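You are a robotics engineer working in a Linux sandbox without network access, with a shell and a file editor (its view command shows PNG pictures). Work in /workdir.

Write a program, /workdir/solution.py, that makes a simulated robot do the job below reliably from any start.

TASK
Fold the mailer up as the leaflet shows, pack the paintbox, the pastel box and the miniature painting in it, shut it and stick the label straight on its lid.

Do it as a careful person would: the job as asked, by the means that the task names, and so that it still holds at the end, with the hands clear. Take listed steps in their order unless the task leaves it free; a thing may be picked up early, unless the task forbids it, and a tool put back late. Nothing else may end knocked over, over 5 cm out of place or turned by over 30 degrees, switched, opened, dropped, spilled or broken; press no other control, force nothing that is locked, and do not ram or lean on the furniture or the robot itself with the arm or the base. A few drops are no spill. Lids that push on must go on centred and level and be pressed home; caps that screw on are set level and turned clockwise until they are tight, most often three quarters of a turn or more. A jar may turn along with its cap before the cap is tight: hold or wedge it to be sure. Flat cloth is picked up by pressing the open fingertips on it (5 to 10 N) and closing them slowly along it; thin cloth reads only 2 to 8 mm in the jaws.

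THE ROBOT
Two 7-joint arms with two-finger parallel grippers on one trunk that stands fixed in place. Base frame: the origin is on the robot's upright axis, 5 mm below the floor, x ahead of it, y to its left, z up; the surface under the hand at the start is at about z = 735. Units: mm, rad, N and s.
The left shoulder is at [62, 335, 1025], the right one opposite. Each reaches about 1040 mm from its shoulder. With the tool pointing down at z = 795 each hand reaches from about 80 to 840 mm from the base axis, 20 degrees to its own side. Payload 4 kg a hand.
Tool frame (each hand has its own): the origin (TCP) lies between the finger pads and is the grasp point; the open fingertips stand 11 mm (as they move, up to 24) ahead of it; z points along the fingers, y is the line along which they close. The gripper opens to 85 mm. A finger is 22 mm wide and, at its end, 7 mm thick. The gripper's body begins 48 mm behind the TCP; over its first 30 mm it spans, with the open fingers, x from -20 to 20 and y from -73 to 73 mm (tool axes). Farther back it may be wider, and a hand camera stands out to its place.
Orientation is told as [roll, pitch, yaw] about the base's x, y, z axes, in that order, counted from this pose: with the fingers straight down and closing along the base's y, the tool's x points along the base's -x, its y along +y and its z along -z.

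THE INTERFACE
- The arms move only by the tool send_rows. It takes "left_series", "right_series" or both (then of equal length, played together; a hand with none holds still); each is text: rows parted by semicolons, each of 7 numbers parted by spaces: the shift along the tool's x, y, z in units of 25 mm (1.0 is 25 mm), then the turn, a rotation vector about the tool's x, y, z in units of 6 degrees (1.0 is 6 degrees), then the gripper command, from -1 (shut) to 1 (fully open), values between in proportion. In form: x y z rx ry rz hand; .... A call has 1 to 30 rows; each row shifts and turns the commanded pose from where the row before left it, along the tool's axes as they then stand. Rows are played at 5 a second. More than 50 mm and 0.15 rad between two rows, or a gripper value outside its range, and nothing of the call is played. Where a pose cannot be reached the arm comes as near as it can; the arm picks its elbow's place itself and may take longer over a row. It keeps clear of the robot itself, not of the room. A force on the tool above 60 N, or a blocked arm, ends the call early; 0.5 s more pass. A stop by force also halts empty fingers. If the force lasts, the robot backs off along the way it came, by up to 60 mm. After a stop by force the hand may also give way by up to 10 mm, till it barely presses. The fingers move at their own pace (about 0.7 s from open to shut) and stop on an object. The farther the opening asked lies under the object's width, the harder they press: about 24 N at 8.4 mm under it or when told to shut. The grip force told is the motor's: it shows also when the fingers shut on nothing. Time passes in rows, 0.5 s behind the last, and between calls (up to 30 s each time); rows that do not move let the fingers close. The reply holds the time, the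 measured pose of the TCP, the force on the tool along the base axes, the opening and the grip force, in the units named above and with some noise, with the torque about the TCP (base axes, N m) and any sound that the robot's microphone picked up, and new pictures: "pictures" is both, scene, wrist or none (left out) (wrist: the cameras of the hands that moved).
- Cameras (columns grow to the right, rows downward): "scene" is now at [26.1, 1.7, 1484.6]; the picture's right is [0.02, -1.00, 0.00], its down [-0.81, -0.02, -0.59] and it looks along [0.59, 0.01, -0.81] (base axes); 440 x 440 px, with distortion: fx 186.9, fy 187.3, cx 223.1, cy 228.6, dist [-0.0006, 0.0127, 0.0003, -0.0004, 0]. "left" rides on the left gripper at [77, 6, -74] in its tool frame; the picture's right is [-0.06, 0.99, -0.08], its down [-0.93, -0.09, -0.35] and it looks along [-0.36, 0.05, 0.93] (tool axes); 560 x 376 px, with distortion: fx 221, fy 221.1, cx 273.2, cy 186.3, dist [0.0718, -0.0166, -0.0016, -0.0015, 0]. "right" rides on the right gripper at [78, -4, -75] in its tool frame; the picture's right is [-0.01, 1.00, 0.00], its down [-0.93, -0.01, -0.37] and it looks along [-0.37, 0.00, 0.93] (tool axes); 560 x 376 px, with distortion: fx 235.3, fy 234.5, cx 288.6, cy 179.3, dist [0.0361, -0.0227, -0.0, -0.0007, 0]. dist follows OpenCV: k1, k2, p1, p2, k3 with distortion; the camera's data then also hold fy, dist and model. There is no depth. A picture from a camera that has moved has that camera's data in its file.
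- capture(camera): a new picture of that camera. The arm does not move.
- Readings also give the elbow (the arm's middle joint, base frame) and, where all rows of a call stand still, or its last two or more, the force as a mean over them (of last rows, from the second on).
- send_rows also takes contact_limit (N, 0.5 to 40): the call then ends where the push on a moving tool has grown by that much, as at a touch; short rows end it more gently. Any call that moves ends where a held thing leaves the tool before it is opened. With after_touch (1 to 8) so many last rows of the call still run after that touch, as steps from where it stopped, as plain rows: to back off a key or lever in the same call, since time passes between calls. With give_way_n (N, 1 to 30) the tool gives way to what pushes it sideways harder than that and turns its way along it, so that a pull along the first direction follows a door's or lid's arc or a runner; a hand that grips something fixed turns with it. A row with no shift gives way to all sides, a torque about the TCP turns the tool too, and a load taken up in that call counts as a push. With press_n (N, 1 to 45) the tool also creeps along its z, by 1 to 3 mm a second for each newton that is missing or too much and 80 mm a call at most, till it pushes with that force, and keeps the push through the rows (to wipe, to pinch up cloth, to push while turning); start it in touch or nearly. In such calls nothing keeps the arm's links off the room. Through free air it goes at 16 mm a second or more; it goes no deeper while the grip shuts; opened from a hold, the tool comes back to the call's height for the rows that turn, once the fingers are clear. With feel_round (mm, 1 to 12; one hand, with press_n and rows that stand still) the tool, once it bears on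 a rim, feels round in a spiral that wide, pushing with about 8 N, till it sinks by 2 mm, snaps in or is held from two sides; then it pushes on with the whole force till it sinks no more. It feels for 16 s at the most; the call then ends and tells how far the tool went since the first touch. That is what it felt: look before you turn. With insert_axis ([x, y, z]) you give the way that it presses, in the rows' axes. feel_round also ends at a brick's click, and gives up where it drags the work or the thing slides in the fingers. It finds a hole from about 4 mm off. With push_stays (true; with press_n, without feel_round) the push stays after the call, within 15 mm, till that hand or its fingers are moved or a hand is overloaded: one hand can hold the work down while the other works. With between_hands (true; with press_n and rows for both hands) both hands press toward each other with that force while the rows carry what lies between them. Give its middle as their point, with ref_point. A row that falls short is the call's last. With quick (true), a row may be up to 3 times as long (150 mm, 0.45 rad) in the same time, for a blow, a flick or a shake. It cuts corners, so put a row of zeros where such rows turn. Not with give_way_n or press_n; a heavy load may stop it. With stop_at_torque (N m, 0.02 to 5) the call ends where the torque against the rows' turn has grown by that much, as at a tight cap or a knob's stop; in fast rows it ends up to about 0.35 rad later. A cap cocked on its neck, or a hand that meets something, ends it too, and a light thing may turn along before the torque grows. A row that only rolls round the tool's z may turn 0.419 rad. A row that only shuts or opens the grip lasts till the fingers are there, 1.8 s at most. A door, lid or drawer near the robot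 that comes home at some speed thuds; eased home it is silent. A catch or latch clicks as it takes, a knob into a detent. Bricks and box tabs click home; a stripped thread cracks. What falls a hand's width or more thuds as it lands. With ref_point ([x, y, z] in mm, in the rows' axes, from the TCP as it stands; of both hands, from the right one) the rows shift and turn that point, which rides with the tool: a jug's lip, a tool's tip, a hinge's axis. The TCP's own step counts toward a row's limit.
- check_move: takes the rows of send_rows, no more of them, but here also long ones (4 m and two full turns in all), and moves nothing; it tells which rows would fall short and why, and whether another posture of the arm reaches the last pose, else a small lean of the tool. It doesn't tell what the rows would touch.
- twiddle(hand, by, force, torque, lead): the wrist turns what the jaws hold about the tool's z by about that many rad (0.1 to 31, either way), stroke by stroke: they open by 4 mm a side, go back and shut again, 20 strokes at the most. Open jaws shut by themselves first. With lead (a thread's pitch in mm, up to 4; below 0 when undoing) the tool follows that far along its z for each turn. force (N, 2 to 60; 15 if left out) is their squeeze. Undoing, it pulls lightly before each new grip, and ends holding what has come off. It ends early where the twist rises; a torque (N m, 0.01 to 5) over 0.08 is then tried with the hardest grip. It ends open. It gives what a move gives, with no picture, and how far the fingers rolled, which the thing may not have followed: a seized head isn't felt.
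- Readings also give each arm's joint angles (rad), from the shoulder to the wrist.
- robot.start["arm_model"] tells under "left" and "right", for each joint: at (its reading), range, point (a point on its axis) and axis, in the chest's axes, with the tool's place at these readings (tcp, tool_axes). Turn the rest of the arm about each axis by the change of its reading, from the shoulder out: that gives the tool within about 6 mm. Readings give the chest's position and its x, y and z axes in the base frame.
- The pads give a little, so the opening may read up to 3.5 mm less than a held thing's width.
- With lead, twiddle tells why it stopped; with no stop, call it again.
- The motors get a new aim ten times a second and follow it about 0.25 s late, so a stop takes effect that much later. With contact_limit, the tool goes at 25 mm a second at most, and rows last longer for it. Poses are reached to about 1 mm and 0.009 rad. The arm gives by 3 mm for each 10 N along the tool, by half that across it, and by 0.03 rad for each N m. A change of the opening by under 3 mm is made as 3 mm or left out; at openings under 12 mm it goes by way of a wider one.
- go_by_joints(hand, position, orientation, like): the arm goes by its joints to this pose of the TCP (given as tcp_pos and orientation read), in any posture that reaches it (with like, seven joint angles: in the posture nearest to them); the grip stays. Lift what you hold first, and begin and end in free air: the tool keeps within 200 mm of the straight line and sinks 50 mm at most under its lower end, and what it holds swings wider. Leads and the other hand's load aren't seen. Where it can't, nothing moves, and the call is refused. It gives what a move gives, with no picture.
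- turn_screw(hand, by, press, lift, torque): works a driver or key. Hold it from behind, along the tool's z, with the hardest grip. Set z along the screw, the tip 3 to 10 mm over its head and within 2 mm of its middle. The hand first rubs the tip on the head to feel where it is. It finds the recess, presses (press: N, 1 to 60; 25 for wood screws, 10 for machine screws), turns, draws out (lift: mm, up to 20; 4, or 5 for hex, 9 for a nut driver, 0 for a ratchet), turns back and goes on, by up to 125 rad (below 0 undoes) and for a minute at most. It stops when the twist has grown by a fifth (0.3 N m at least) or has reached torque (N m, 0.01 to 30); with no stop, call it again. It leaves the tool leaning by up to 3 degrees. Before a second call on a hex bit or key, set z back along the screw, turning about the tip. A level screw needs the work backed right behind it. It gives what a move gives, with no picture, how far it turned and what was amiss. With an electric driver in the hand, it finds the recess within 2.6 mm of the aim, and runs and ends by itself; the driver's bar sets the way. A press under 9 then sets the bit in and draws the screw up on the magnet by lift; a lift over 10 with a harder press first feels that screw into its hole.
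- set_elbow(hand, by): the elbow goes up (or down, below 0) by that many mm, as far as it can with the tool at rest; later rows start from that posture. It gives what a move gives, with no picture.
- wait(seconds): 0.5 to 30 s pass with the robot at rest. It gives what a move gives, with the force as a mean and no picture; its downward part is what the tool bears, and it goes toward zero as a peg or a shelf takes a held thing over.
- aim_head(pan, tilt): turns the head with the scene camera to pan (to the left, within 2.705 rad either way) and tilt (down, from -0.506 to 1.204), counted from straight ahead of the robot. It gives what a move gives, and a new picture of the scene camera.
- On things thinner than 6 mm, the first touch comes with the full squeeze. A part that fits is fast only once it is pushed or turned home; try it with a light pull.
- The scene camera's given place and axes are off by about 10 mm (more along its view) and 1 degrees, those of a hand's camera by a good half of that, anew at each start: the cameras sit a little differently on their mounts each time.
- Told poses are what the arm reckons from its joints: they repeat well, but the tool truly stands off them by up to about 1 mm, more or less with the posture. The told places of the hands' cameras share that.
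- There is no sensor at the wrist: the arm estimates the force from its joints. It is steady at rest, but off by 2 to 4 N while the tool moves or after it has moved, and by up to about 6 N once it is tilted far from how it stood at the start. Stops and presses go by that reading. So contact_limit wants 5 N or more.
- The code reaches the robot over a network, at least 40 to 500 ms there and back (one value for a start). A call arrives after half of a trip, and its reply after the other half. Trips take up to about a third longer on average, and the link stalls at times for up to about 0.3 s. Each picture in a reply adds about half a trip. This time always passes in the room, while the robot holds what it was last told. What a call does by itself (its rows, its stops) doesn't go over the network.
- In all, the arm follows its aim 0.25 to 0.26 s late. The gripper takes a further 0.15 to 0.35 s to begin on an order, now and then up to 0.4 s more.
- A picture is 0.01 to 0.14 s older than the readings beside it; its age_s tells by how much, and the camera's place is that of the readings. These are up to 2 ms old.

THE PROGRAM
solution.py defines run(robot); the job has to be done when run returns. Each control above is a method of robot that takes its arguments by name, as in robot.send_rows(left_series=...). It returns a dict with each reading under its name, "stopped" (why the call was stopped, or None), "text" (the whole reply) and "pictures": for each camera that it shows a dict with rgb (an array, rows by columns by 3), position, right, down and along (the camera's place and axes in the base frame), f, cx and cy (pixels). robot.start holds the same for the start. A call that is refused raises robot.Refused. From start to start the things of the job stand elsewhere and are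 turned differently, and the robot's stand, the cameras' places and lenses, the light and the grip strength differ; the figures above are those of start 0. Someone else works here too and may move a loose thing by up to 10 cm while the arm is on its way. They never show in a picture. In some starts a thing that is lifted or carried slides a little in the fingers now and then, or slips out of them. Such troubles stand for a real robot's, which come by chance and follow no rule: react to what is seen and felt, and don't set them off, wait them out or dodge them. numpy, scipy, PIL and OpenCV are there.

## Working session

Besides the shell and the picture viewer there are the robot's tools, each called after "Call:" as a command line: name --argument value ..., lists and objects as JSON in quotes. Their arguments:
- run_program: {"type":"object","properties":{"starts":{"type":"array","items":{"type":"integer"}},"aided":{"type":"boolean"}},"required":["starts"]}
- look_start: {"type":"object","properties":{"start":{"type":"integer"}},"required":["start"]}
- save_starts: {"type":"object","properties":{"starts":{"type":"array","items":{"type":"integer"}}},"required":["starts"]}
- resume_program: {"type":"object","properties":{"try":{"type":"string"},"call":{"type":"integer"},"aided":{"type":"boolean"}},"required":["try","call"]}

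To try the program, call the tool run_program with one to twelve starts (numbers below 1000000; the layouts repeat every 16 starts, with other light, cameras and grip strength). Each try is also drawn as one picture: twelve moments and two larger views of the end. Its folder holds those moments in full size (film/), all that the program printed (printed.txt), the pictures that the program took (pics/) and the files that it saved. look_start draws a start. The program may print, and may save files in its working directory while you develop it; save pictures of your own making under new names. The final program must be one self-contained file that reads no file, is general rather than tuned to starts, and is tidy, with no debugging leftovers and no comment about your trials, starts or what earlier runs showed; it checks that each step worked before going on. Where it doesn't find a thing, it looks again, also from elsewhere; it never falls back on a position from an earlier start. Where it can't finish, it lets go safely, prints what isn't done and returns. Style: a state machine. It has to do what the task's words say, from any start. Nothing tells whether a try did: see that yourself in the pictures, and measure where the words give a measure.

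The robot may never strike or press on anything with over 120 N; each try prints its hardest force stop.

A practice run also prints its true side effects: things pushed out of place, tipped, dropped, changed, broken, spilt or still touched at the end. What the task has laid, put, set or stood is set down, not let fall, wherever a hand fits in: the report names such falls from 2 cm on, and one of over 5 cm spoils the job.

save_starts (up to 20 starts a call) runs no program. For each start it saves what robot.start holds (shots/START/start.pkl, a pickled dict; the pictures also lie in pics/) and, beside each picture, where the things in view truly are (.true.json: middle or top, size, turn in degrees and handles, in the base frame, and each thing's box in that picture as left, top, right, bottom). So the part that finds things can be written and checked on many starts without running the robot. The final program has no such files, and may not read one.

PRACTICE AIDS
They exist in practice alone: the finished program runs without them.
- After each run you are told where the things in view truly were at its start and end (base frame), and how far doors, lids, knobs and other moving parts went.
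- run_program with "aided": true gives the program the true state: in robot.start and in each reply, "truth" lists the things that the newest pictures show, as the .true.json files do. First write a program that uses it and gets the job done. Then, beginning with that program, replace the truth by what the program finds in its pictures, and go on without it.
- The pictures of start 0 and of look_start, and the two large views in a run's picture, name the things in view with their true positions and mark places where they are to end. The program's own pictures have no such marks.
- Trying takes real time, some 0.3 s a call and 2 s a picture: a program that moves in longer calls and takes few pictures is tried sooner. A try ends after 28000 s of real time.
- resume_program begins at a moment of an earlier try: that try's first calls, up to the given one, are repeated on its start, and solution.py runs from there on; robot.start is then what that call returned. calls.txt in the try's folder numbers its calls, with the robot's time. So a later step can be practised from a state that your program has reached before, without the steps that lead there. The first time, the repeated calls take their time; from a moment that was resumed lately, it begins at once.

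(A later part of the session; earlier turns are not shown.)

```bash
cd /workdir; ls; wc -l dev/src/*.py
```

```text
dev
pics
runs
shots
solution.py
start0
t1.py
t2.py
t3.py
t4.py
t5.py
t6.py
   187 dev/src/a_geometry.py
   170 dev/src/b_arm.py
   221 dev/src/c_rig.py
   158 dev/src/d_mailer.py
   162 dev/src/e_vision.py
   229 dev/src/f_survey.py
   232 dev/src/g_moves.py
   144 dev/src/h_plan.py
   790 dev/src/j_job.py
    82 dev/src/z_dev.py
  2375 total
```

```bash
cd /workdir; cat dev/src/j_job.py
```

```text
# ---------------------------------------------------------------- the job

class State(Enum):
    SURVEY = "finding the mailer, the table and the label"
    CALIBRATE = "measuring the cameras against the blank"
    PLAN = "choosing where to work"
    MAKE_ROOM = "moving the goods out of the blank's way"
    ALIGN_BLANK = "sliding the blank into reach"
    RAISE_FRONT = "raising the front wall"
    RAISE_BACK = "raising the back wall"
    CREASE_BACK = "creasing the back wall"
    CREASE_FRONT = "creasing the front wall"
    ALIGN_RIGHT = "sliding the mailer to the right hand"
    RIGHT_EARS = "folding the right ears in"
    SQUARE_WALLS = "setting the front and back walls upright"
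    RIGHT_SIDE = "rolling and locking the right side"
    ALIGN_LEFT = "sliding the mailer to the left hand"
    LEFT_EARS = "folding the left ears in"
    LEFT_SIDE = "rolling and locking the left side"
    ALIGN_TRAY = "sliding the mailer to where it is shut"
    PACK_PAINTING = "packing the miniature painting"
    PACK_PASTELS = "packing the pastel box"
    PACK_PAINTBOX = "packing the paintbox"
    FIRST_WING = "creasing the lid's first wing"
    SECOND_WING = "creasing the lid's second wing"
    CREASE_TUCK = "creasing the tuck flap"
    SHUT = "shutting the lid"
    PEEL = "peeling the label off"
    LAY = "laying the label on the lid"
    TACK = "tacking the label down and letting go of it"
    SMOOTH = "pressing the label down"
    FINISH = "taking the hands away"


ATTEMPTS = 6
USUAL_TABLE_HEIGHT = 730


def require(condition, complaint):
    if not condition:
        raise Trouble(complaint)


class Job:
    """The state machine. Each state checks its own result, and is taken up again after a trouble."""

    def __init__(self, robot):
        self.rig = Rig(robot)
        self.hands = self.rig.hands
        self.mounts = {camera: np.zeros(7) for camera in ("scene", *NAMES.values())}
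        self.mailer = self.table = self.label = self.places = self.stage = self.label_grip = None
        self.items, self.holds, self.carried = {}, {}, {}
        self.locked_creases, self.stack_height = set(), CARD

    def run(self):
        states, failures = list(State), 0
        while states and failures < ATTEMPTS:
            try:
                if failures and self.places:
                    self.take_stock()
                self.step(states[0])
                states, failures = states[1:], 0
            except Trouble as trouble:
                print(f"Trouble while {states[0].value}: {trouble}")
                failures += 1
                self.for_both_hands(self.let_go)
        if states:
            self.for_both_hands(self.give_up)
            print("Not done: " + "; ".join(state.value for state in states))
        else:
            print("The mailer is packed, shut and labelled.")

    def step(self, state):
        action, *arguments = {
            State.SURVEY: [self.survey],
            State.CALIBRATE: [self.calibrate],
            State.PLAN: [self.plan],
            State.MAKE_ROOM: [self.make_room],
            State.ALIGN_BLANK: [self.align, WALLS],
            State.RAISE_FRONT: [self.raise_front],
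            State.RAISE_BACK: [self.raise_back],
            State.CREASE_BACK: [self.crease_back],
            State.CREASE_FRONT: [self.crease_front],
            State.ALIGN_RIGHT: [self.align, RIGHT_SIDE],
            State.RIGHT_EARS: [self.fold_ears, RIGHT],
            State.SQUARE_WALLS: [self.square_walls],
            State.RIGHT_SIDE: [self.roll_side, RIGHT],
            State.ALIGN_LEFT: [self.align, LEFT_SIDE],
            State.LEFT_EARS: [self.fold_ears, LEFT],
            State.LEFT_SIDE: [self.roll_side, LEFT],
            State.ALIGN_TRAY: [self.align, CLOSING],
            State.PACK_PAINTING: [self.pack, PAINTING],
            State.PACK_PASTELS: [self.pack, PASTELS],
            State.PACK_PAINTBOX: [self.pack, PAINTBOX],
            State.FIRST_WING: [self.crease_wing, -1],
            State.SECOND_WING: [self.crease_wing, 1],
            State.CREASE_TUCK: [self.crease_tuck],
            State.SHUT: [self.shut],
            State.PEEL: [self.peel],
            State.LAY: [self.lay],
            State.TACK: [self.tack],
            State.SMOOTH: [self.smooth],
            State.FINISH: [self.finish],
        }[state]
        action(*arguments)

    def take_stock(self):
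        """After a trouble, look at the mailer, and slide it back if it has strayed and can be taken hold of."""
        self.inspect(self.free_side())
        has_handle = self.locked_creases or self.mailer.angle((OUTER, RIGHT)) < 12
        is_packing = self.carried or self.stack_height > CARD
        if self.stage is not None and has_handle and not is_packing and self.straying() > 2.5:
            self.align(self.stage)

    @staticmethod
    def for_both_hands(action):
        for side in SIDES:
            try:
                action(side)
            except Trouble as trouble:
                print(f"Trouble while letting go: {trouble}")

    def let_go(self, side):
        """Take a hand off its work, and note where a thing has fallen that it no longer carries."""
        hand = self.hands[side]
        if side in self.carried and hand.pose.g < LEAST_ITEM_WIDTH:
            name, item, grip = self.carried.pop(side)
            self.items[name], hand.load = item.moved((hand.pose.p - grip.p) * (1, 1, 0)), NO_LOAD
        self.withdraw(side)

    def give_up(self, side):
        hand = self.hands[side]
        if side in self.carried:
            self.put_aside(side, self.floor_in_use())
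        elif len(hand.load):
            way_in, peeling, carrying, _ = self.label_paths(*self.label_grip)
            hand.move([hand.aim.raised(carrying[0].p[2] - hand.aim.p[2]), carrying[0], *peeling[::-1], *way_in[::-1]], stride=15)
            hand.load = NO_LOAD
        self.stand_aside(side)

    # ---- getting about

    def fixtures(self):
        return self.table.fixtures() + self.label.feeder()

    def blocks(self):
        return [self.table.top(), *self.fixtures(), *self.mailer.blocks(), *(item.block() for item in self.items.values())]

    def nearer_side(self, point):
        return min(SIDES, key=lambda side: length(point - self.hands[side].arm.shoulder))

    def free_side(self):
        """The side of the hand that can best be spared to look at the mailer."""
        return min(SIDES, key=lambda side: (len(self.hands[side].load), self.holds.get(side) == "gripping",
                                            length(self.mailer.frame.o - self.hands[side].arm.shoulder)))

    def reach(self, side, path):
        """Bring a hand to the start of a path; the other one makes way, unless it is at work."""
        self.withdraw(side)
        other = self.hands[-side]
        if -side not in self.holds and not len(other.load) and Surroundings([], *other.balls()).gaps(*swept_balls(path)).min() < 90:
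            self.stand_aside(-side)
        self.hands[side].reach(path, self.blocks())

    def approach(self, side, path):
        """Bring a hand to the start of a path in the mailer's frame."""
        self.reach(side, self.mailer.frame.path(path))

    def follow(self, side, path, **pace):
        self.holds.setdefault(side, "working")
        self.hands[side].move(self.mailer.frame.path(path), **pace)

    def withdraw(self, side):
        """Take a hand off whatever it works on, back along its fingers."""
        hand, hold = self.hands[side], self.holds.pop(side, None)
        if hold:
            hand.relax()
            if hold == "gripping":
                hand.grip(hand.pose.g + 18)
            hand.move([hand.aim.backed(70)], stride=20)

    def stand_aside(self, side):
        self.withdraw(side)
        self.hands[side].stand_aside(self.blocks())

    def pin(self, side, pose, force):
        """Hold the mailer down with a fingertip."""
        hand, down = self.hands[side], self.mailer.frame.pose(pose)
        if self.holds.get(side) != "pinning" or length(hand.pose.p - down.p) > 12:
            self.approach(side, [pose.raised(60), pose, pose.raised(-force / 2)])
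            self.follow(side, [pose.raised(6)])
            self.follow(side, [pose], stride=4)
            hand.move([down.moved(hand.lead(-force * Z))], stride=4, settle=2)
            self.holds[side] = "pinning"
        require(hand.push()[2] < -0.6 * force, "the fingertip does not bear on the mailer")

    def hold(self, side, pose, force, onward=()):
        """Hold the mailer by a locked side wall."""
        hand, path = self.hands[side], self.mailer.frame.path([pose, pose.raised(-force / 2), *onward])
        is_there = self.holds.get(side) == "gripping" and length(hand.pose.p - path[0].p) < 12
        if not is_there or hand.arm.ease(hand.joints[None], path[1:], Surroundings(hand.body))[0] < 0.2:
            self.approach(side, [pose.opened(36).backed(80), pose, pose.raised(-force / 2), *onward])
            self.holds[side] = "gripping"
            self.follow(side, [pose.opened(36).backed(3)], stride=12, settle=1)
            hand.grip(0)
        require(4 < hand.pose.g < 16, "the fingers are not round the side wall")
        hand.press(force)

    # ---- looking

    def view(self, camera):
        picture = self.rig.picture(camera)
        centres, radii = zip(*(hand.balls() for hand in self.hands.values()))
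        return View(picture, self.mounts[camera], np.vstack(centres), np.concatenate(radii))

    def look(self, side, eye, target, heading=None):
        """Take a picture of a target with a hand's camera, from an eye point or as near to it as suits the arm."""
        def pose_for(angle):
            R = tool_axes(target - eye, turn(Z, angle) @ X) @ turn(Y, 16)
            return Pose(eye - R @ vec(78, 0, -75), R, hand.aim.g)

        self.withdraw(side)
        hand = self.hands[side]
        to_shoulder = (hand.arm.shoulder - eye) * (1, 1, 0)
        eye = eye + unit(to_shoulder) * (length(to_shoulder) - np.clip(length(to_shoulder), 380, 520)) * 0.7
        heading = Frame(hand.aim.p, hand.aim.R).yaw if heading is None else side * heading
        self.reach(side, hand.easiest([[pose_for(heading - side * away)] for away in (0, 25, -25, 60, 110)], self.blocks()))
        self.rig.wait(0.5)
        return self.view(hand.name)

    def mailer_views(self, side):
        upright = level_frame(*self.mailer.frame.o, np.clip(wrapped(self.mailer.frame.yaw + 90), -45, 45) - 90)
        target = self.mailer.frame.point((0, 45, 40))
        return [self.look(side, upright.point(eye), target) for eye in ((side * 230, -10, 300), (side * 150, -110, 360))]

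    def inspect(self, side):
        """Look at the mailer with a hand, and find where it lies and how its loose creases stand."""
        for _ in range(3):
            views = self.mailer_views(side)
            found = track_mailer(views, self.mailer, [name for name in self.mailer.angles if name not in self.locked_creases])
            if agreement(views, found) > 0.5:
                self.mailer = found
                return views
            for away in SIDES:
                self.stand_aside(away)
            self.mailer = find_mailer(self.view("scene"), self.mailer, range(-45, 46, 3))
        raise Trouble("the mailer does not look as it should")

    def expect(self, folds):
        self.mailer = self.mailer.bent(folds)

    def search_item(self, name, view, middle, half_size, grain):
        plan = Plan(view, middle + Z * ITEM_HEIGHT, half_size, grain)
        hidden = mailer_cover(plan, view.eye, self.mailer)
        hidden |= plan.cover(cast(block.corners(), view.eye, plan.corner[2]) for block in self.table.leaflet[1:]
                             if block.corners()[:, 2].max() < view.eye[2])
        return find_item(name, plan, plan.seen & (self.table.inside(plan.points) > 0) & ~grown(hidden, 1))

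    def spot_item(self, name):
        """Find an item on the table roughly with the head camera, or failing that with a hand's camera."""
        for side in SIDES:
            self.stand_aside(side)
        item = self.search_item(name, self.view("scene"), self.table.frame.o, (460, 720), 4)
        for x, y in product((-180, 20), (400, 130, -130, -400)):
            spot = self.table.frame.point((x, y, 0))
            item = item or self.search_item(name, self.look_down(spot, 330), spot, (250, 250), 3)
        if not item:
            raise Missing(f"the {name} is nowhere on the table")
        self.items[name] = item

    def lies_in_mailer(self, name, side):
        """Whether an item is to be seen on top of the stack."""
        view = self.inspect(side)[-1]
        plan = Plan(view, self.mailer.frame.point((0, 0, self.stack_height + ITEM_HEIGHT)), (180, 180), 2.5)
        is_inside = (abs(self.mailer.frame.local(plan.points)[..., :2]) < (86, 54)).all(-1)
        return find_item(name, plan, plan.seen & is_inside, 0.5) is not None

    def look_down(self, spot, height):
        side = self.nearer_side(spot)
        self.stand_aside(-side)
        return self.look(side, spot + Z * height, spot)

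    def measure_item(self, name):
        for _ in range(3):
            view = self.look_down(self.items[name].frame.o, 240)
            item = self.search_item(name, view, self.items[name].frame.o, (180, 180), 2.5)
            if item:
                item = item.shifted(*fit_edges([view], lambda values: item.shifted(*values), vec(8, 8, 5, 4, 3), (14, 7, 4)))
                is_in_the_middle = length(item.frame.o - self.items[name].frame.o) < 60
                self.items[name] = item
                if is_in_the_middle:
                    return item
            else:
                self.spot_item(name)
        raise Trouble(f"the {name} could not be made out")

    # ---- getting ready

    def survey(self):
        room = [Block(level_frame(0, 0, 0, 0), (near, -1000, 0), (1500, 1000, top)) for near, top in ((150, 830), (680, 1020))]
        for hand in self.hands.values():
            hand.stand_aside(room)
        self.rig.call("aim_head", pan=0, tilt=0.92)
        self.rig.wait(0.5)
        scene = self.view("scene")
        blank = find_mailer(scene, Mailer(level_frame(540, 0, USUAL_TABLE_HEIGHT, 0), {}), range(0, 360, 3))
        self.mailer = fit_level([scene], blank, (15, 15, 4), (3, 2.5))
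        require(agreement([scene], self.mailer) > 0.4, "no flat blank is to be seen")
        self.table = find_table(scene, self.mailer)
        self.label = find_label(scene, self.mailer, self.table)

    def calibrate(self):
        """Feel the table's height, and find from pictures of the blank how each camera really sits."""
        scene, views = self.view("scene"), {}
        target = self.mailer.frame.point((0, 70, 0))
        near = self.nearer_side(self.mailer.frame.o)
        for side in (-near, near):
            self.stand_aside(-side)
            views[NAMES[side]] = [self.look(side, target + vec(0, -side * aside, 330), target, heading)
                                  for aside, heading in ((70, -30), (-70, 60), (70, 150))]
< truncated lines 321-495 >
...8)
            hand.move([pose.opened(hand.aim.g) for pose in path[-2::-1]], stride=25)
            del self.holds[side]
        require(self.lies_in_mailer(name, self.free_side()), f"the {name} is not to be seen in the mailer")
        self.stack_height += ITEM_HEIGHT

    # ---- folding

    def lift_edge(self, side, walk, onward):
        """Feel for the card's face and edge, and work the fingertips under it; the posture also suits the onward path."""
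        hand, frame = self.hands[side], self.mailer.frame
        self.approach(side, [walk.hover, *walk.path, *onward])
        self.follow(side, [walk.on_card.raised(6)], settle=1)
        error = Z * (frame.local(hand.feel(-Z, 14).p) - walk.on_card.p)
        before_edge = walk.at_edge.moved(error - 7 * walk.inward)
        self.follow(side, [walk.on_card.raised(12), before_edge.raised(12), before_edge.raised(0.8)], stride=20, settle=1)
        touch = hand.feel(frame.R @ walk.inward, 16)
        error = error + walk.inward * ((frame.local(touch.p) - walk.at_edge.p) @ walk.inward)
        for pose in walk.path:
            self.follow(side, [pose.moved(error)], stride=4, swing=0.06)

    def raise_front(self):
        side = self.places[WALLS].side
        hand = self.hands[-side]
        self.pin(-side, rocking_pin(-side, 6), 34)
        self.inspect(side)
        if self.mailer.angle(FRONT) < 18:
            raising = sweep(front_raising, 28, 66, 10)
            self.lift_edge(side, front_walk(side), raising)
            self.expect({FRONT: 28})
            self.follow(-side, [rocking_pin(-side, rock).moved(self.mailer.frame.local(hand.aim.p) - rocking_pin(-side, 6).p)
                                for rock in (0, -9)], swing=0.07)
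            self.follow(side, raising, stride=6, settle=1)
            clear = front_raising(30).moved(0, -25, -5)
            self.follow(side, [front_raising(45), front_raising(30), clear, clear.raised(45)], stride=12)
            del self.holds[side]
            self.inspect(side)
        require(self.mailer.angle(FRONT) > 18, "the front wall still lies flat")

    def raise_back(self):
        side = self.places[WALLS].side
        self.pin(-side, middle_pin(-side), 36)
        self.inspect(side)
        raising = sweep(partial(back_raising, side), 10, 100, 4)
        self.lift_edge(side, tuck_walk(side), raising)
        self.expect({BACK: 39, LID: 1})
        self.follow(side, raising, stride=20, settle=1)
        self.follow(side, sweep(partial(back_raising, side), 94, 40, 9), stride=40)
        self.inspect(side)
        require(self.mailer.angle(BACK) > 25, "the back wall still lies flat")

    def crease_back(self):
        """Fold the back wall so far over that it springs back to upright."""
        side = self.places[WALLS].side
        self.pin(-side, flap_pin(-side), 45)
        self.inspect(side)
        raising = sweep(partial(back_raising, side), self.mailer.angle(BACK) - 10, 130, 8)
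        pressing = [back_creasing(side, angle) for angle in (130, 138, 149)]
        self.approach(side, [raising[0].backed(70), *raising, *pressing])
        self.expect({BACK: 86, (EAR, RIGHT, BACK): -12, (EAR, LEFT, BACK): -12})
        self.follow(side, raising, stride=30, settle=1)
        self.follow(side, pressing[:2], stride=15)
        self.hands[side].bear(self.mailer.frame.pose(pressing[-1]), 30)
        self.follow(side, [back_creasing(side, 135), back_creasing(side, 128), *sweep(partial(back_raising, side), 128, 70, 10)], stride=30)
        self.inspect(side)
        require(self.mailer.angle(BACK) > 80, "the back wall springs back too far")

    def crease_front(self):
        side = self.places[WALLS].side
        self.pin(-side, flap_pin(-side), 45)
        folding = sweep(partial(front_creasing, side), max(30, self.mailer.angle(FRONT) - 12), 136)
        self.approach(side, [folding[0].moved(0, -15, 60), *folding])
        self.expect({FRONT: 86, (EAR, RIGHT, FRONT): -9, (EAR, LEFT, FRONT): -9})
        self.follow(side, [folding[0].moved(0, -15, 0)])
        self.follow(side, folding, stride=12, settle=1)
        self.hands[side].bear(self.mailer.frame.pose(front_creasing(side, 149)), 30)
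        self.follow(side, sweep(partial(front_creasing, side), 140, 70, 12), stride=20)
        self.inspect(side)
        require(self.mailer.angle(FRONT) > 80, "the front wall springs back too far")

    def steady_for(self, side):
        """Hold the mailer with the other hand for work on a side, and look at it."""
        if side == RIGHT:
            self.pin(LEFT, base_pin(LEFT), 35)
        else:
            self.hold(RIGHT, deep_hold(RIGHT), 28)
        self.inspect(side)

    def overfold(self, side, crease, pose_at, utmost):
        """Push a small flap far round with the fingertips and keep it there, so that it springs back to about square."""
        folding = overfolding(pose_at, self.mailer.angle(crease), utmost)
        self.approach(side, folding)
        self.expect({crease: 90})
        self.follow(side, folding, stride=10, settle=1)
        self.rig.wait(10)
        self.follow(side, [*sweep(pose_at, utmost, 72, 15), pose_at(72).moved(side * 65, 0, 20)], stride=20)
        del self.holds[side]
        self.inspect(side)

    def fold_ears(self, side):
        self.steady_for(side)
        for wall in (BACK, FRONT):
            if self.mailer.angle((EAR, side, wall)) < 72:
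                self.overfold(side, (EAR, side, wall), partial(ear_folding, side, wall, self.mailer.angle(wall)), 156)
            require(self.mailer.angle((EAR, side, wall)) >= 72, "an ear still stands out")

    def square_walls(self):
        self.steady_for(RIGHT)
        for wall, utmost in ((BACK, 96), (FRONT, 93)):
            if self.mailer.angle(wall) < 85:
                pushing = overfolding(partial(wall_squaring, RIGHT, wall), self.mailer.angle(wall), utmost, 4)
                self.approach(RIGHT, pushing)
                self.expect({wall: 85})
                self.follow(RIGHT, pushing, stride=8, settle=15)
                self.follow(RIGHT, pushing[:0:-1], stride=3)
                self.withdraw(RIGHT)
        self.inspect(RIGHT)
        require(min(self.mailer.angle(BACK), self.mailer.angle(FRONT)) > 76, "a wall leans far out")

    def roll_side(self, side):
        """Raise a side flap, roll it over the ears and press its tabs into their slots."""
        self.steady_for(side)
        hand, clicks = self.hands[side], self.rig.clicks
        raised, rolled = self.mailer.angle((OUTER, side)), self.mailer.angle((TOP, side)) + self.mailer.angle((INNER, side))
        raising = sweep(partial(flap_raising, side), max(8, raised - 8), 90) if rolled < 45 else []
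        rolling = sweep(partial(flap_rolling, side), 0 if raising else 80, 166)
        work = [*raising, *rolling, deep_hold(side), deep_hold(side).raised(-30)]
        if raised < 12:
            self.lift_edge(side, flap_walk(side), work)
        else:
            self.approach(side, [work[0].moved(side * 80, 0, 0), *work])
        self.expect({(OUTER, side): 50, (TOP, side): 40, (INNER, side): 60})
        self.follow(side, raising or rolling[:1], stride=14, settle=1)
        self.follow(side, rolling, stride=8, settle=2)
        straddling = partial(wall_straddling, side, 20)
        self.follow(side, [straddling(39, 36)], stride=3, settle=2)
        self.follow(side, [straddling(19, 36)], stride=5, settle=1)
        self.holds[side] = "gripping"
        self.follow(side, [straddling(*step).opened(0) for step in ((19, 36), (19, 36), (20, 20))], stride=5, settle=2)
        for _ in range(2):
            self.follow(side, [straddling(21, hand.pose.g).opened(0)], stride=3, settle=3)
        require(4 < hand.pose.g < 26, "the side wall is not doubled between the fingers")
        home = self.mailer.frame.pose(deep_hold(side)).opened(0)
        for force in (20, 35, 45, 55, 30):
            if force < 50 or self.rig.clicks < clicks + 2:
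                hand.move([home.moved(hand.lead(-force * Z))], stride=2, settle=2)
        require(self.rig.clicks >= clicks + 2, "the tabs did not click home")
        self.expect({**locked(side), FRONT: 88, BACK: 88})
        self.locked_creases.update(locked(side))

    # ---- shutting

    def crease_wing(self, which):
        side = which * self.places[CLOSING].side
        self.hold(-side, light_hold(-side), 8)
        self.inspect(side)
        self.overfold(side, (WING, side), partial(wing_folding, side, self.mailer.angles), 162)
        require(self.mailer.angle((WING, side)) > 86, "the wing still stands out")

    def crease_tuck(self):
        side = self.places[CLOSING].side
        self.hold(-side, light_hold(-side), 8)
        self.inspect(side)
        hand, pose_at = self.hands[side], partial(tuck_gripping, side, self.mailer.angles)
        folding = sweep(pose_at, self.mailer.angle(TUCK), 90)
        self.approach(side, [folding[0].opened(50).backed(110), *folding])
        self.expect({TUCK: 52})
        self.holds[side] = "gripping"
        self.follow(side, [folding[0].opened(50)], settle=1)
        hand.grip(0)
        self.follow(side, folding, settle=1)
        self.rig.wait(8)
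        self.follow(side, sweep(pose_at, 90, 60))
        hand.grip(30)
        self.follow(side, [pose_at(60).opened(30).backed(90)])
        del self.holds[side]
        self.inspect(side)
        require(self.mailer.angle(TUCK) > 40, "the tuck flap still stands up")

    def lid_angle(self):
        return self.mailer.angle(BACK) + self.mailer.angle(LID) - 91

    def shut(self):
        """Bring the lid down with its tuck flap held in, until the flap is behind the front wall, and press it home."""
        def clasping(lid, tuck=110, gap=0):
            return lid_clasping(side, {**TRAY, BACK: 91, LID: lid, TUCK: tuck}, gap)

        def pushing(lid, tilt=5, opening=80):
            return lid_pushing(side, {**TRAY, BACK: 91, LID: lid}, tilt, opening)

        side = self.places[CLOSING].side
        hand = self.hands[side]
        self.stand_aside(-side)
        self.inspect(side)
        lid = self.lid_angle()
        tucking = sweep(lambda tuck: clasping(lid, tuck, ramp(tuck, (52, 30), (100, 15))), self.mailer.angle(TUCK), 110)
        lowering = sweep(clasping, lid, 63, 4)
        pressing = [pushing(63, 25, 62), pushing(63, 15), *sweep(pushing, 65, 89, 5)] if lid < 62 else sweep(pushing, lid - 5, 89, 5)
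        way = [*tucking, *lowering, *pressing] if lid < 62 else pressing
        self.approach(side, [way[0].moved(side * 30, 0, 60), *way])
        self.expect({BACK: 90, LID: 90, TUCK: 90})
        self.follow(side, [way[0].raised(25)], settle=1)
        if lid < 62:
            self.follow(side, tucking, stride=6, settle=1)
            self.follow(side, lowering[:1], stride=3, settle=2)
            self.follow(side, lowering, settle=1)
        self.follow(side, pressing, stride=5, settle=1)
        hand.move([hand.aim.moved(hand.lead(-15 * Z))], stride=2, settle=2)
        self.rig.wait(10)
        hand.move([hand.aim.raised(40)], stride=5)
        self.inspect(side)
        require(self.lid_angle() > 85, "the lid is not down")
        self.locked_creases.update([TUCK, (WING, RIGHT), (WING, LEFT)])

    # ---- labelling

    def measure_label(self):
        for _ in range(3):
            side = self.nearer_side(self.label.frame.o)
            self.stand_aside(-side)
            views = [self.look(side, self.label.frame.point((x, -60, 220)), self.label.frame.o) for x in (-80, 80)]
            found = fit_level(views, self.label, (8, 8, 4, 2), (14, 7, 4, 2.5))
            if agreement(views, found) > 0.5:
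                self.label = found
                return
            self.stand_aside(side)
            self.label = find_label(self.view("scene"), self.mailer, self.table)
        raise Trouble("the label is not on its feeder")

    def label_paths(self, side, skew):
        """The way to the label's corner, the peeling, the carrying and the lowering over the lid."""
        pinch, laying = label_pinching(side, skew), self.mailer.frame.pose(label_laying(side, skew))
        peeling = sweep(lambda angle: pinch.swung(-16 * Y, turn(X, -angle)), 0, 30)
        peeling = self.label.frame.path([*peeling, peeling[-1].raised(60)])
        carrying = [pose.raised(self.table.frame.o[2] + 190 - pose.p[2]) for pose in (peeling[-1], laying)]
        return self.label.frame.path([pinch.opened(20).backed(50), pinch.opened(20)]), peeling, carrying, [laying]

    def peel(self):
        def merit(grip):
            path = sum(self.label_paths(*grip), [])
            return min(self.hands[grip[0]].merit(path, self.table.fixtures()), clearance(*swept_balls(path[:2]), self.mailer.blocks()).min() / 30,
                       clearance(*swept_balls([path[-1].backed(40)]), self.label.feeder()[:1]).min() / 30)

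        self.measure_label()
        self.label_grip = side, _ = max(product(SIDES, (60, 75, 45)), key=merit)
        hand, paths = self.hands[side], self.label_paths(*self.label_grip)
        self.stand_aside(-side)
        hand.reach(sum(paths, []), self.blocks())
        self.holds[side] = "gripping"
        hand.move(paths[0], stride=10, settle=1)
        hand.grip(0)
        hand.move(paths[1], stride=2, swing=0.05)
        del self.holds[side]
        hand.load = np.array([(0, 0, 60, 60)])
        hand.move(paths[2], stride=25, swing=0.1)
        self.view("scene")
        self.look(-side, self.mailer.frame.point((-side * 130, -40, 390)), self.mailer.frame.point((22, 0, 180)))

    def lay(self):
        """Lower the label until its far edge lies on the lid."""
        hand, (*_, (laying,)) = self.hands[self.label_grip[0]], self.label_paths(*self.label_grip)
        hand.move([laying.raised(35)], stride=15)
        hand.move([laying], stride=4, settle=2)

    def tack(self):
        side = self.label_grip[0]
        hand, tacking = self.hands[side], label_dabbing(-side, -side * 30, 33)
        self.approach(-side, [tacking.moved(-side * 40, 0, 75), tacking])
        self.dab(-side, tacking)
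        if len(hand.load):
            hand.load = NO_LOAD
            hand.grip(12)
            hand.move([hand.aim.moved(self.mailer.frame.R @ vec(side * 12, -27, 6))], stride=3)
            hand.move([hand.aim.backed(25).raised(25)])
        self.stand_aside(side)

    def dab(self, side, pose):
        hand = self.hands[side]
        self.follow(side, [pose.raised(20)])
        self.follow(side, [pose], stride=6)
        hand.move([hand.aim.moved(hand.lead(-9 * Z))], stride=3, settle=2)

    def smooth(self):
        side = -self.label_grip[0]
        for x, y in ((0, 32), (-33, 32), (33, 0), (0, 0), (-33, 0), (33, -32), (0, -32), (-33, -32)):
            self.hands[side].move([self.hands[side].aim.raised(24)])
            self.dab(side, label_dabbing(side, side * x, y))
        self.inspect(side)

    def finish(self):
        for side in SIDES:
            self.stand_aside(side)


def run(robot):
    Job(robot).run()
```

```bash
cd /workdir; sed -n 318,500p dev/src/j_job.py
```

```text
            self.stand_aside(-side)
            views[NAMES[side]] = [self.look(side, target + vec(0, -side * aside, 330), target, heading)
                                  for aside, heading in ((70, -30), (-70, 60), (70, 150))]
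        hand, above = self.hands[near], tip_at(self.mailer.frame.o + Z * 35, tool_axes(-Z, near * Y), 0)
        hand.reach([above.raised(60), above.raised(-60)], self.blocks())
        self.holds[near] = "working"
        hand.move([above], settle=1)
        blank = self.mailer.shifted(0, 0, 0, hand.feel(-Z, 60).lowest - CARD - self.mailer.frame.o[2])
        self.withdraw(near)

        def shape(values):
            for (camera, pictures), error in zip(views.items(), values[3:].reshape(2, 7)):
                self.mounts[camera] = error
                for view in pictures:
                    view.mount(error)
            return blank.shifted(*values[:3])

        def scene_shape(error):
            scene.mount(error)
            return self.mailer

        pictures = sum(views.values(), [])
        self.mailer = shape(fit_edges(pictures, shape, vec(30, 30, 5, *[5, 5, 10, 0.7, 0.7, 0.7, 0.3] * 2), (22, 12, 7, 4, 2.5, 2.5)))
        require(agreement(pictures, self.mailer) > 0.7, "the hand cameras do not agree on the blank")
        self.mounts["scene"] = fit_edges([scene], scene_shape, vec(3, 3, 6, 0.3, 0.3, 0.3, 0.4), (8, 5, 3, 2))
        scene.mount(self.mounts["scene"])
        self.table = find_table(scene, self.mailer)
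        self.label = fit_level([scene], find_label(scene, self.mailer, self.table), (8, 8, 4), (3, 2))

    def plan(self):
        for name in USUAL_HALF:
            self.spot_item(name)
        places = []
        for stage in STAGES:
            near = (places[-1] if places else self.mailer).frame.o
            places.append(choose_place(stage, near, self.hands, self.table, self.fixtures()))
        self.places = places

    def floor_in_use(self):
        return needed_floor(self.mailer.frame, self.places, self.table, self.fixtures())

    def make_room(self):
        floor = self.floor_in_use()
        for side in list(self.carried):
            self.put_aside(side, floor)
        for name in USUAL_HALF:
            if clearance(floor, 0, [self.items[name].block()]).min() < 35:
                self.put_aside(self.pick(name, tool_axes(-Z, X)), floor)

    def straying(self):
        """How far the mailer lies from the place for this stage; under 1 it is there."""
        frame, goal = self.mailer.frame, self.places[self.stage].frame
        return max(length(goal.o - frame.o) / 12, abs(wrapped(goal.yaw - frame.yaw)) / 4)

    def align(self, stage):
        """Slide the mailer to the place for a stage, a stroke at a time."""
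        self.stage, goal = stage, self.places[stage].frame
        slide = self.tow if self.locked_creases else self.drag_by_flaps if self.mailer.angles else self.drag_blank
        for _ in range(9):
            self.inspect(LEFT if self.locked_creases else self.free_side())
            if self.straying() < 1:
                return
            start = self.mailer.frame
            swing = abs(wrapped(goal.yaw - start.yaw))
            stroke = swing / np.ceil(swing / 62 + 1e-6) + 1
            way = sliding_way(start, goal, STAGES[stage], self.table, self.fixtures())
            way = list(takewhile(lambda frame: abs(wrapped(frame.yaw - start.yaw)) < stroke, way))
            slide(way)
            self.mailer = self.mailer._replace(frame=way[-1])
        raise Trouble("the mailer does not slide to where it is needed")

    def drag_blank(self, way):
        """Drag the flat blank by the two opposite spots that suit the arms best."""
        def paths_for(spots):
            return {hand: hand.easiest([[dragging(frame.point(spots[side]), frame.point(spots[-side]), hand.arm.shoulder,
                                                  side * heading + wrapped(frame.yaw - middle_yaw)) for frame in way]
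                                        for heading in (30, 90, -30)], self.fixtures()) for side, hand in self.hands.items()}

        middle_yaw = way[0].yaw + wrapped(way[-1].yaw - way[0].yaw) / 2
        across = unit(np.cross(way[0].o + way[-1].o, Z)) @ turn(Z, middle_yaw)
        pairs = sorted(zip(DRAGGING_SPOTS, np.roll(DRAGGING_SPOTS, 4, 0)), key=lambda pair: unit(pair[1] - pair[0]) @ across)
        self.drag(max((paths_for(dict(zip(SIDES, pair))) for pair in pairs[:2]),
                      key=lambda paths: min(hand.merit(path, self.fixtures()) for hand, path in paths.items())))

    def drag_by_flaps(self, way):
        self.drag({hand: [frame.pose(flap_dragging(side)) for frame in way] for side, hand in self.hands.items()})

    def drag(self, paths):
        """Take the mailer along under two fingertips."""
        for hand in sorted(paths, key=lambda hand: length(hand.pose.p - self.mailer.frame.o)):
            self.withdraw(hand.side)
            hand.reach([paths[hand][0].raised(70), *paths[hand]], self.blocks(), other_stays=False)
        self.holds = dict.fromkeys(SIDES, "working")
        self.rig.play({hand: [path[0].raised(5)] for hand, path in paths.items()})
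        pressed = {hand: hand.pressing(path, -18 * Z) for hand, path in paths.items()}
        self.rig.play({hand: path[:1] for hand, path in pressed.items()}, stride=4, settle=1)
        self.rig.play(pressed, stride=15, settle=2)
        self.rig.play({hand: [hand.pose.opened(0), hand.pose.opened(0).raised(8)] for hand in paths}, stride=6)
        for side in SIDES:
            self.withdraw(side)

    def tow(self, way):
        """Take the mailer along by its right wall."""
        hand, start = self.hands[RIGHT], way[0].inverse()
        self.stand_aside(LEFT)
        towing = [start.times(frame).pose(deep_hold(RIGHT)) for frame in way]
        self.hold(RIGHT, deep_hold(RIGHT), 0, [*towing, towing[-1].raised(-20)])
        hand.move([frame.times(start).pose(hand.aim) for frame in way], stride=15, settle=1)

    # ---- handling the goods

    def pick(self, name, R, onward=lambda side: []):
        """Take up an item with the tool's axes as given in its frame, or half a turn from that; returns the side."""
        item = self.measure_item(name)
        side, width = self.nearer_side(item.frame.o), 2 * item.half[1]
        hand = self.hands[side]
        grips = [item.frame.pose(tip_at((0, 0, 6), turn(Z, yaw) @ R, width)).opened(min(width + 24, 85)) for yaw in (0, 180)]
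        grips.sort(key=lambda grip: -grip.R[:, 0] @ hand.aim.R[:, 0])
        path = hand.easiest([[grip.raised(90), grip, grip.raised(120), *onward(side)] for grip in grips], self.fixtures())
        grip = path[1]
        hand.reach(path if hand.best_ease(path, []) > 0.2 else path[:2], self.blocks())
        self.holds[side] = "gripping"
        self.view(hand.name)
        hand.move([grip.raised(22)], settle=2)
        self.view(hand.name)
        hand.move([grip], stride=5, contact_limit=10)
        require(LEAST_ITEM_WIDTH < hand.grip(0) < 62, f"the fingers did not get hold of the {name}")
        self.view(hand.name)
        del self.holds[side], self.items[name]
        hand.load = np.array([(*(item.frame.point((x, 0, 18)) - grip.p) @ grip.R, 30) for x in vec(-1, 0, 1) * (item.half[0] - 18)])
        self.carried[side] = name, item, grip.opened(0)
        hand.move([hand.aim.raised(120)], stride=20)
        self.check_load(side)
        return side

    def check_load(self, side):
        require(self.hands[side].pose.g > LEAST_ITEM_WIDTH, f"the {self.carried[side][0]} slipped out of the fingers")

    def set_down(self, side, pose, spread):
        """Lower what a hand carries until it rests, at about a pose, and let go of it; returns how much higher it rests."""
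        hand = self.hands[side]
        hand.move([pose.raised(9)], stride=20, settle=1)
        self.check_load(side)
        rest = hand.feel(-Z, 45)
        del self.carried[side]
        hand.load, self.holds[side] = NO_LOAD, "working"
        hand.move([rest])
        hand.grip(hand.pose.g + spread)
        return rest.p[2] - pose.p[2]

    def put_aside(self, side, floor):
        hand, (name, item, grip) = self.hands[side], self.carried[side]
        others = self.fixtures() + [other.block() for other in self.items.values()]
        parked = free_spot(item, floor, self.table, others, hand.arm.shoulder)
        pose = grip.moved(parked.frame.o - item.frame.o)
        hand.reach([pose.raised(90), pose], self.blocks())
        self.set_down(side, pose, 22)
        self.items[name] = parked
        self.withdraw(side)

    def pack(self, name):
        """Lay an item on the stack in the middle of the mailer, unless it has slipped into it already."""
        def way_in(side):
            return self.mailer.frame.path(packing(side, name == PAINTBOX, self.stack_height))

        for side in list(self.holds):
            self.inspect(side)
        if name in self.items:
            try:
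                self.pick(name, turn(Y, 0 if name == PAINTBOX else 12) @ tool_axes(-Z, X), way_in)
            except Missing:
                del self.items[name]
        for side in list(self.carried):
            hand, path = self.hands[side], way_in(side)
            self.stand_aside(-side)
            hand.reach(path, self.blocks())
            hand.move(path[1:-1], stride=20)
            self.stack_height += self.set_down(side, path[-1], 8)
            hand.move([pose.opened(hand.aim.g) for pose in path[-2::-1]], stride=25)
            del self.holds[side]
        require(self.lies_in_mailer(name, self.free_side()), f"the {name} is not to be seen in the mailer")
        self.stack_height += ITEM_HEIGHT
```

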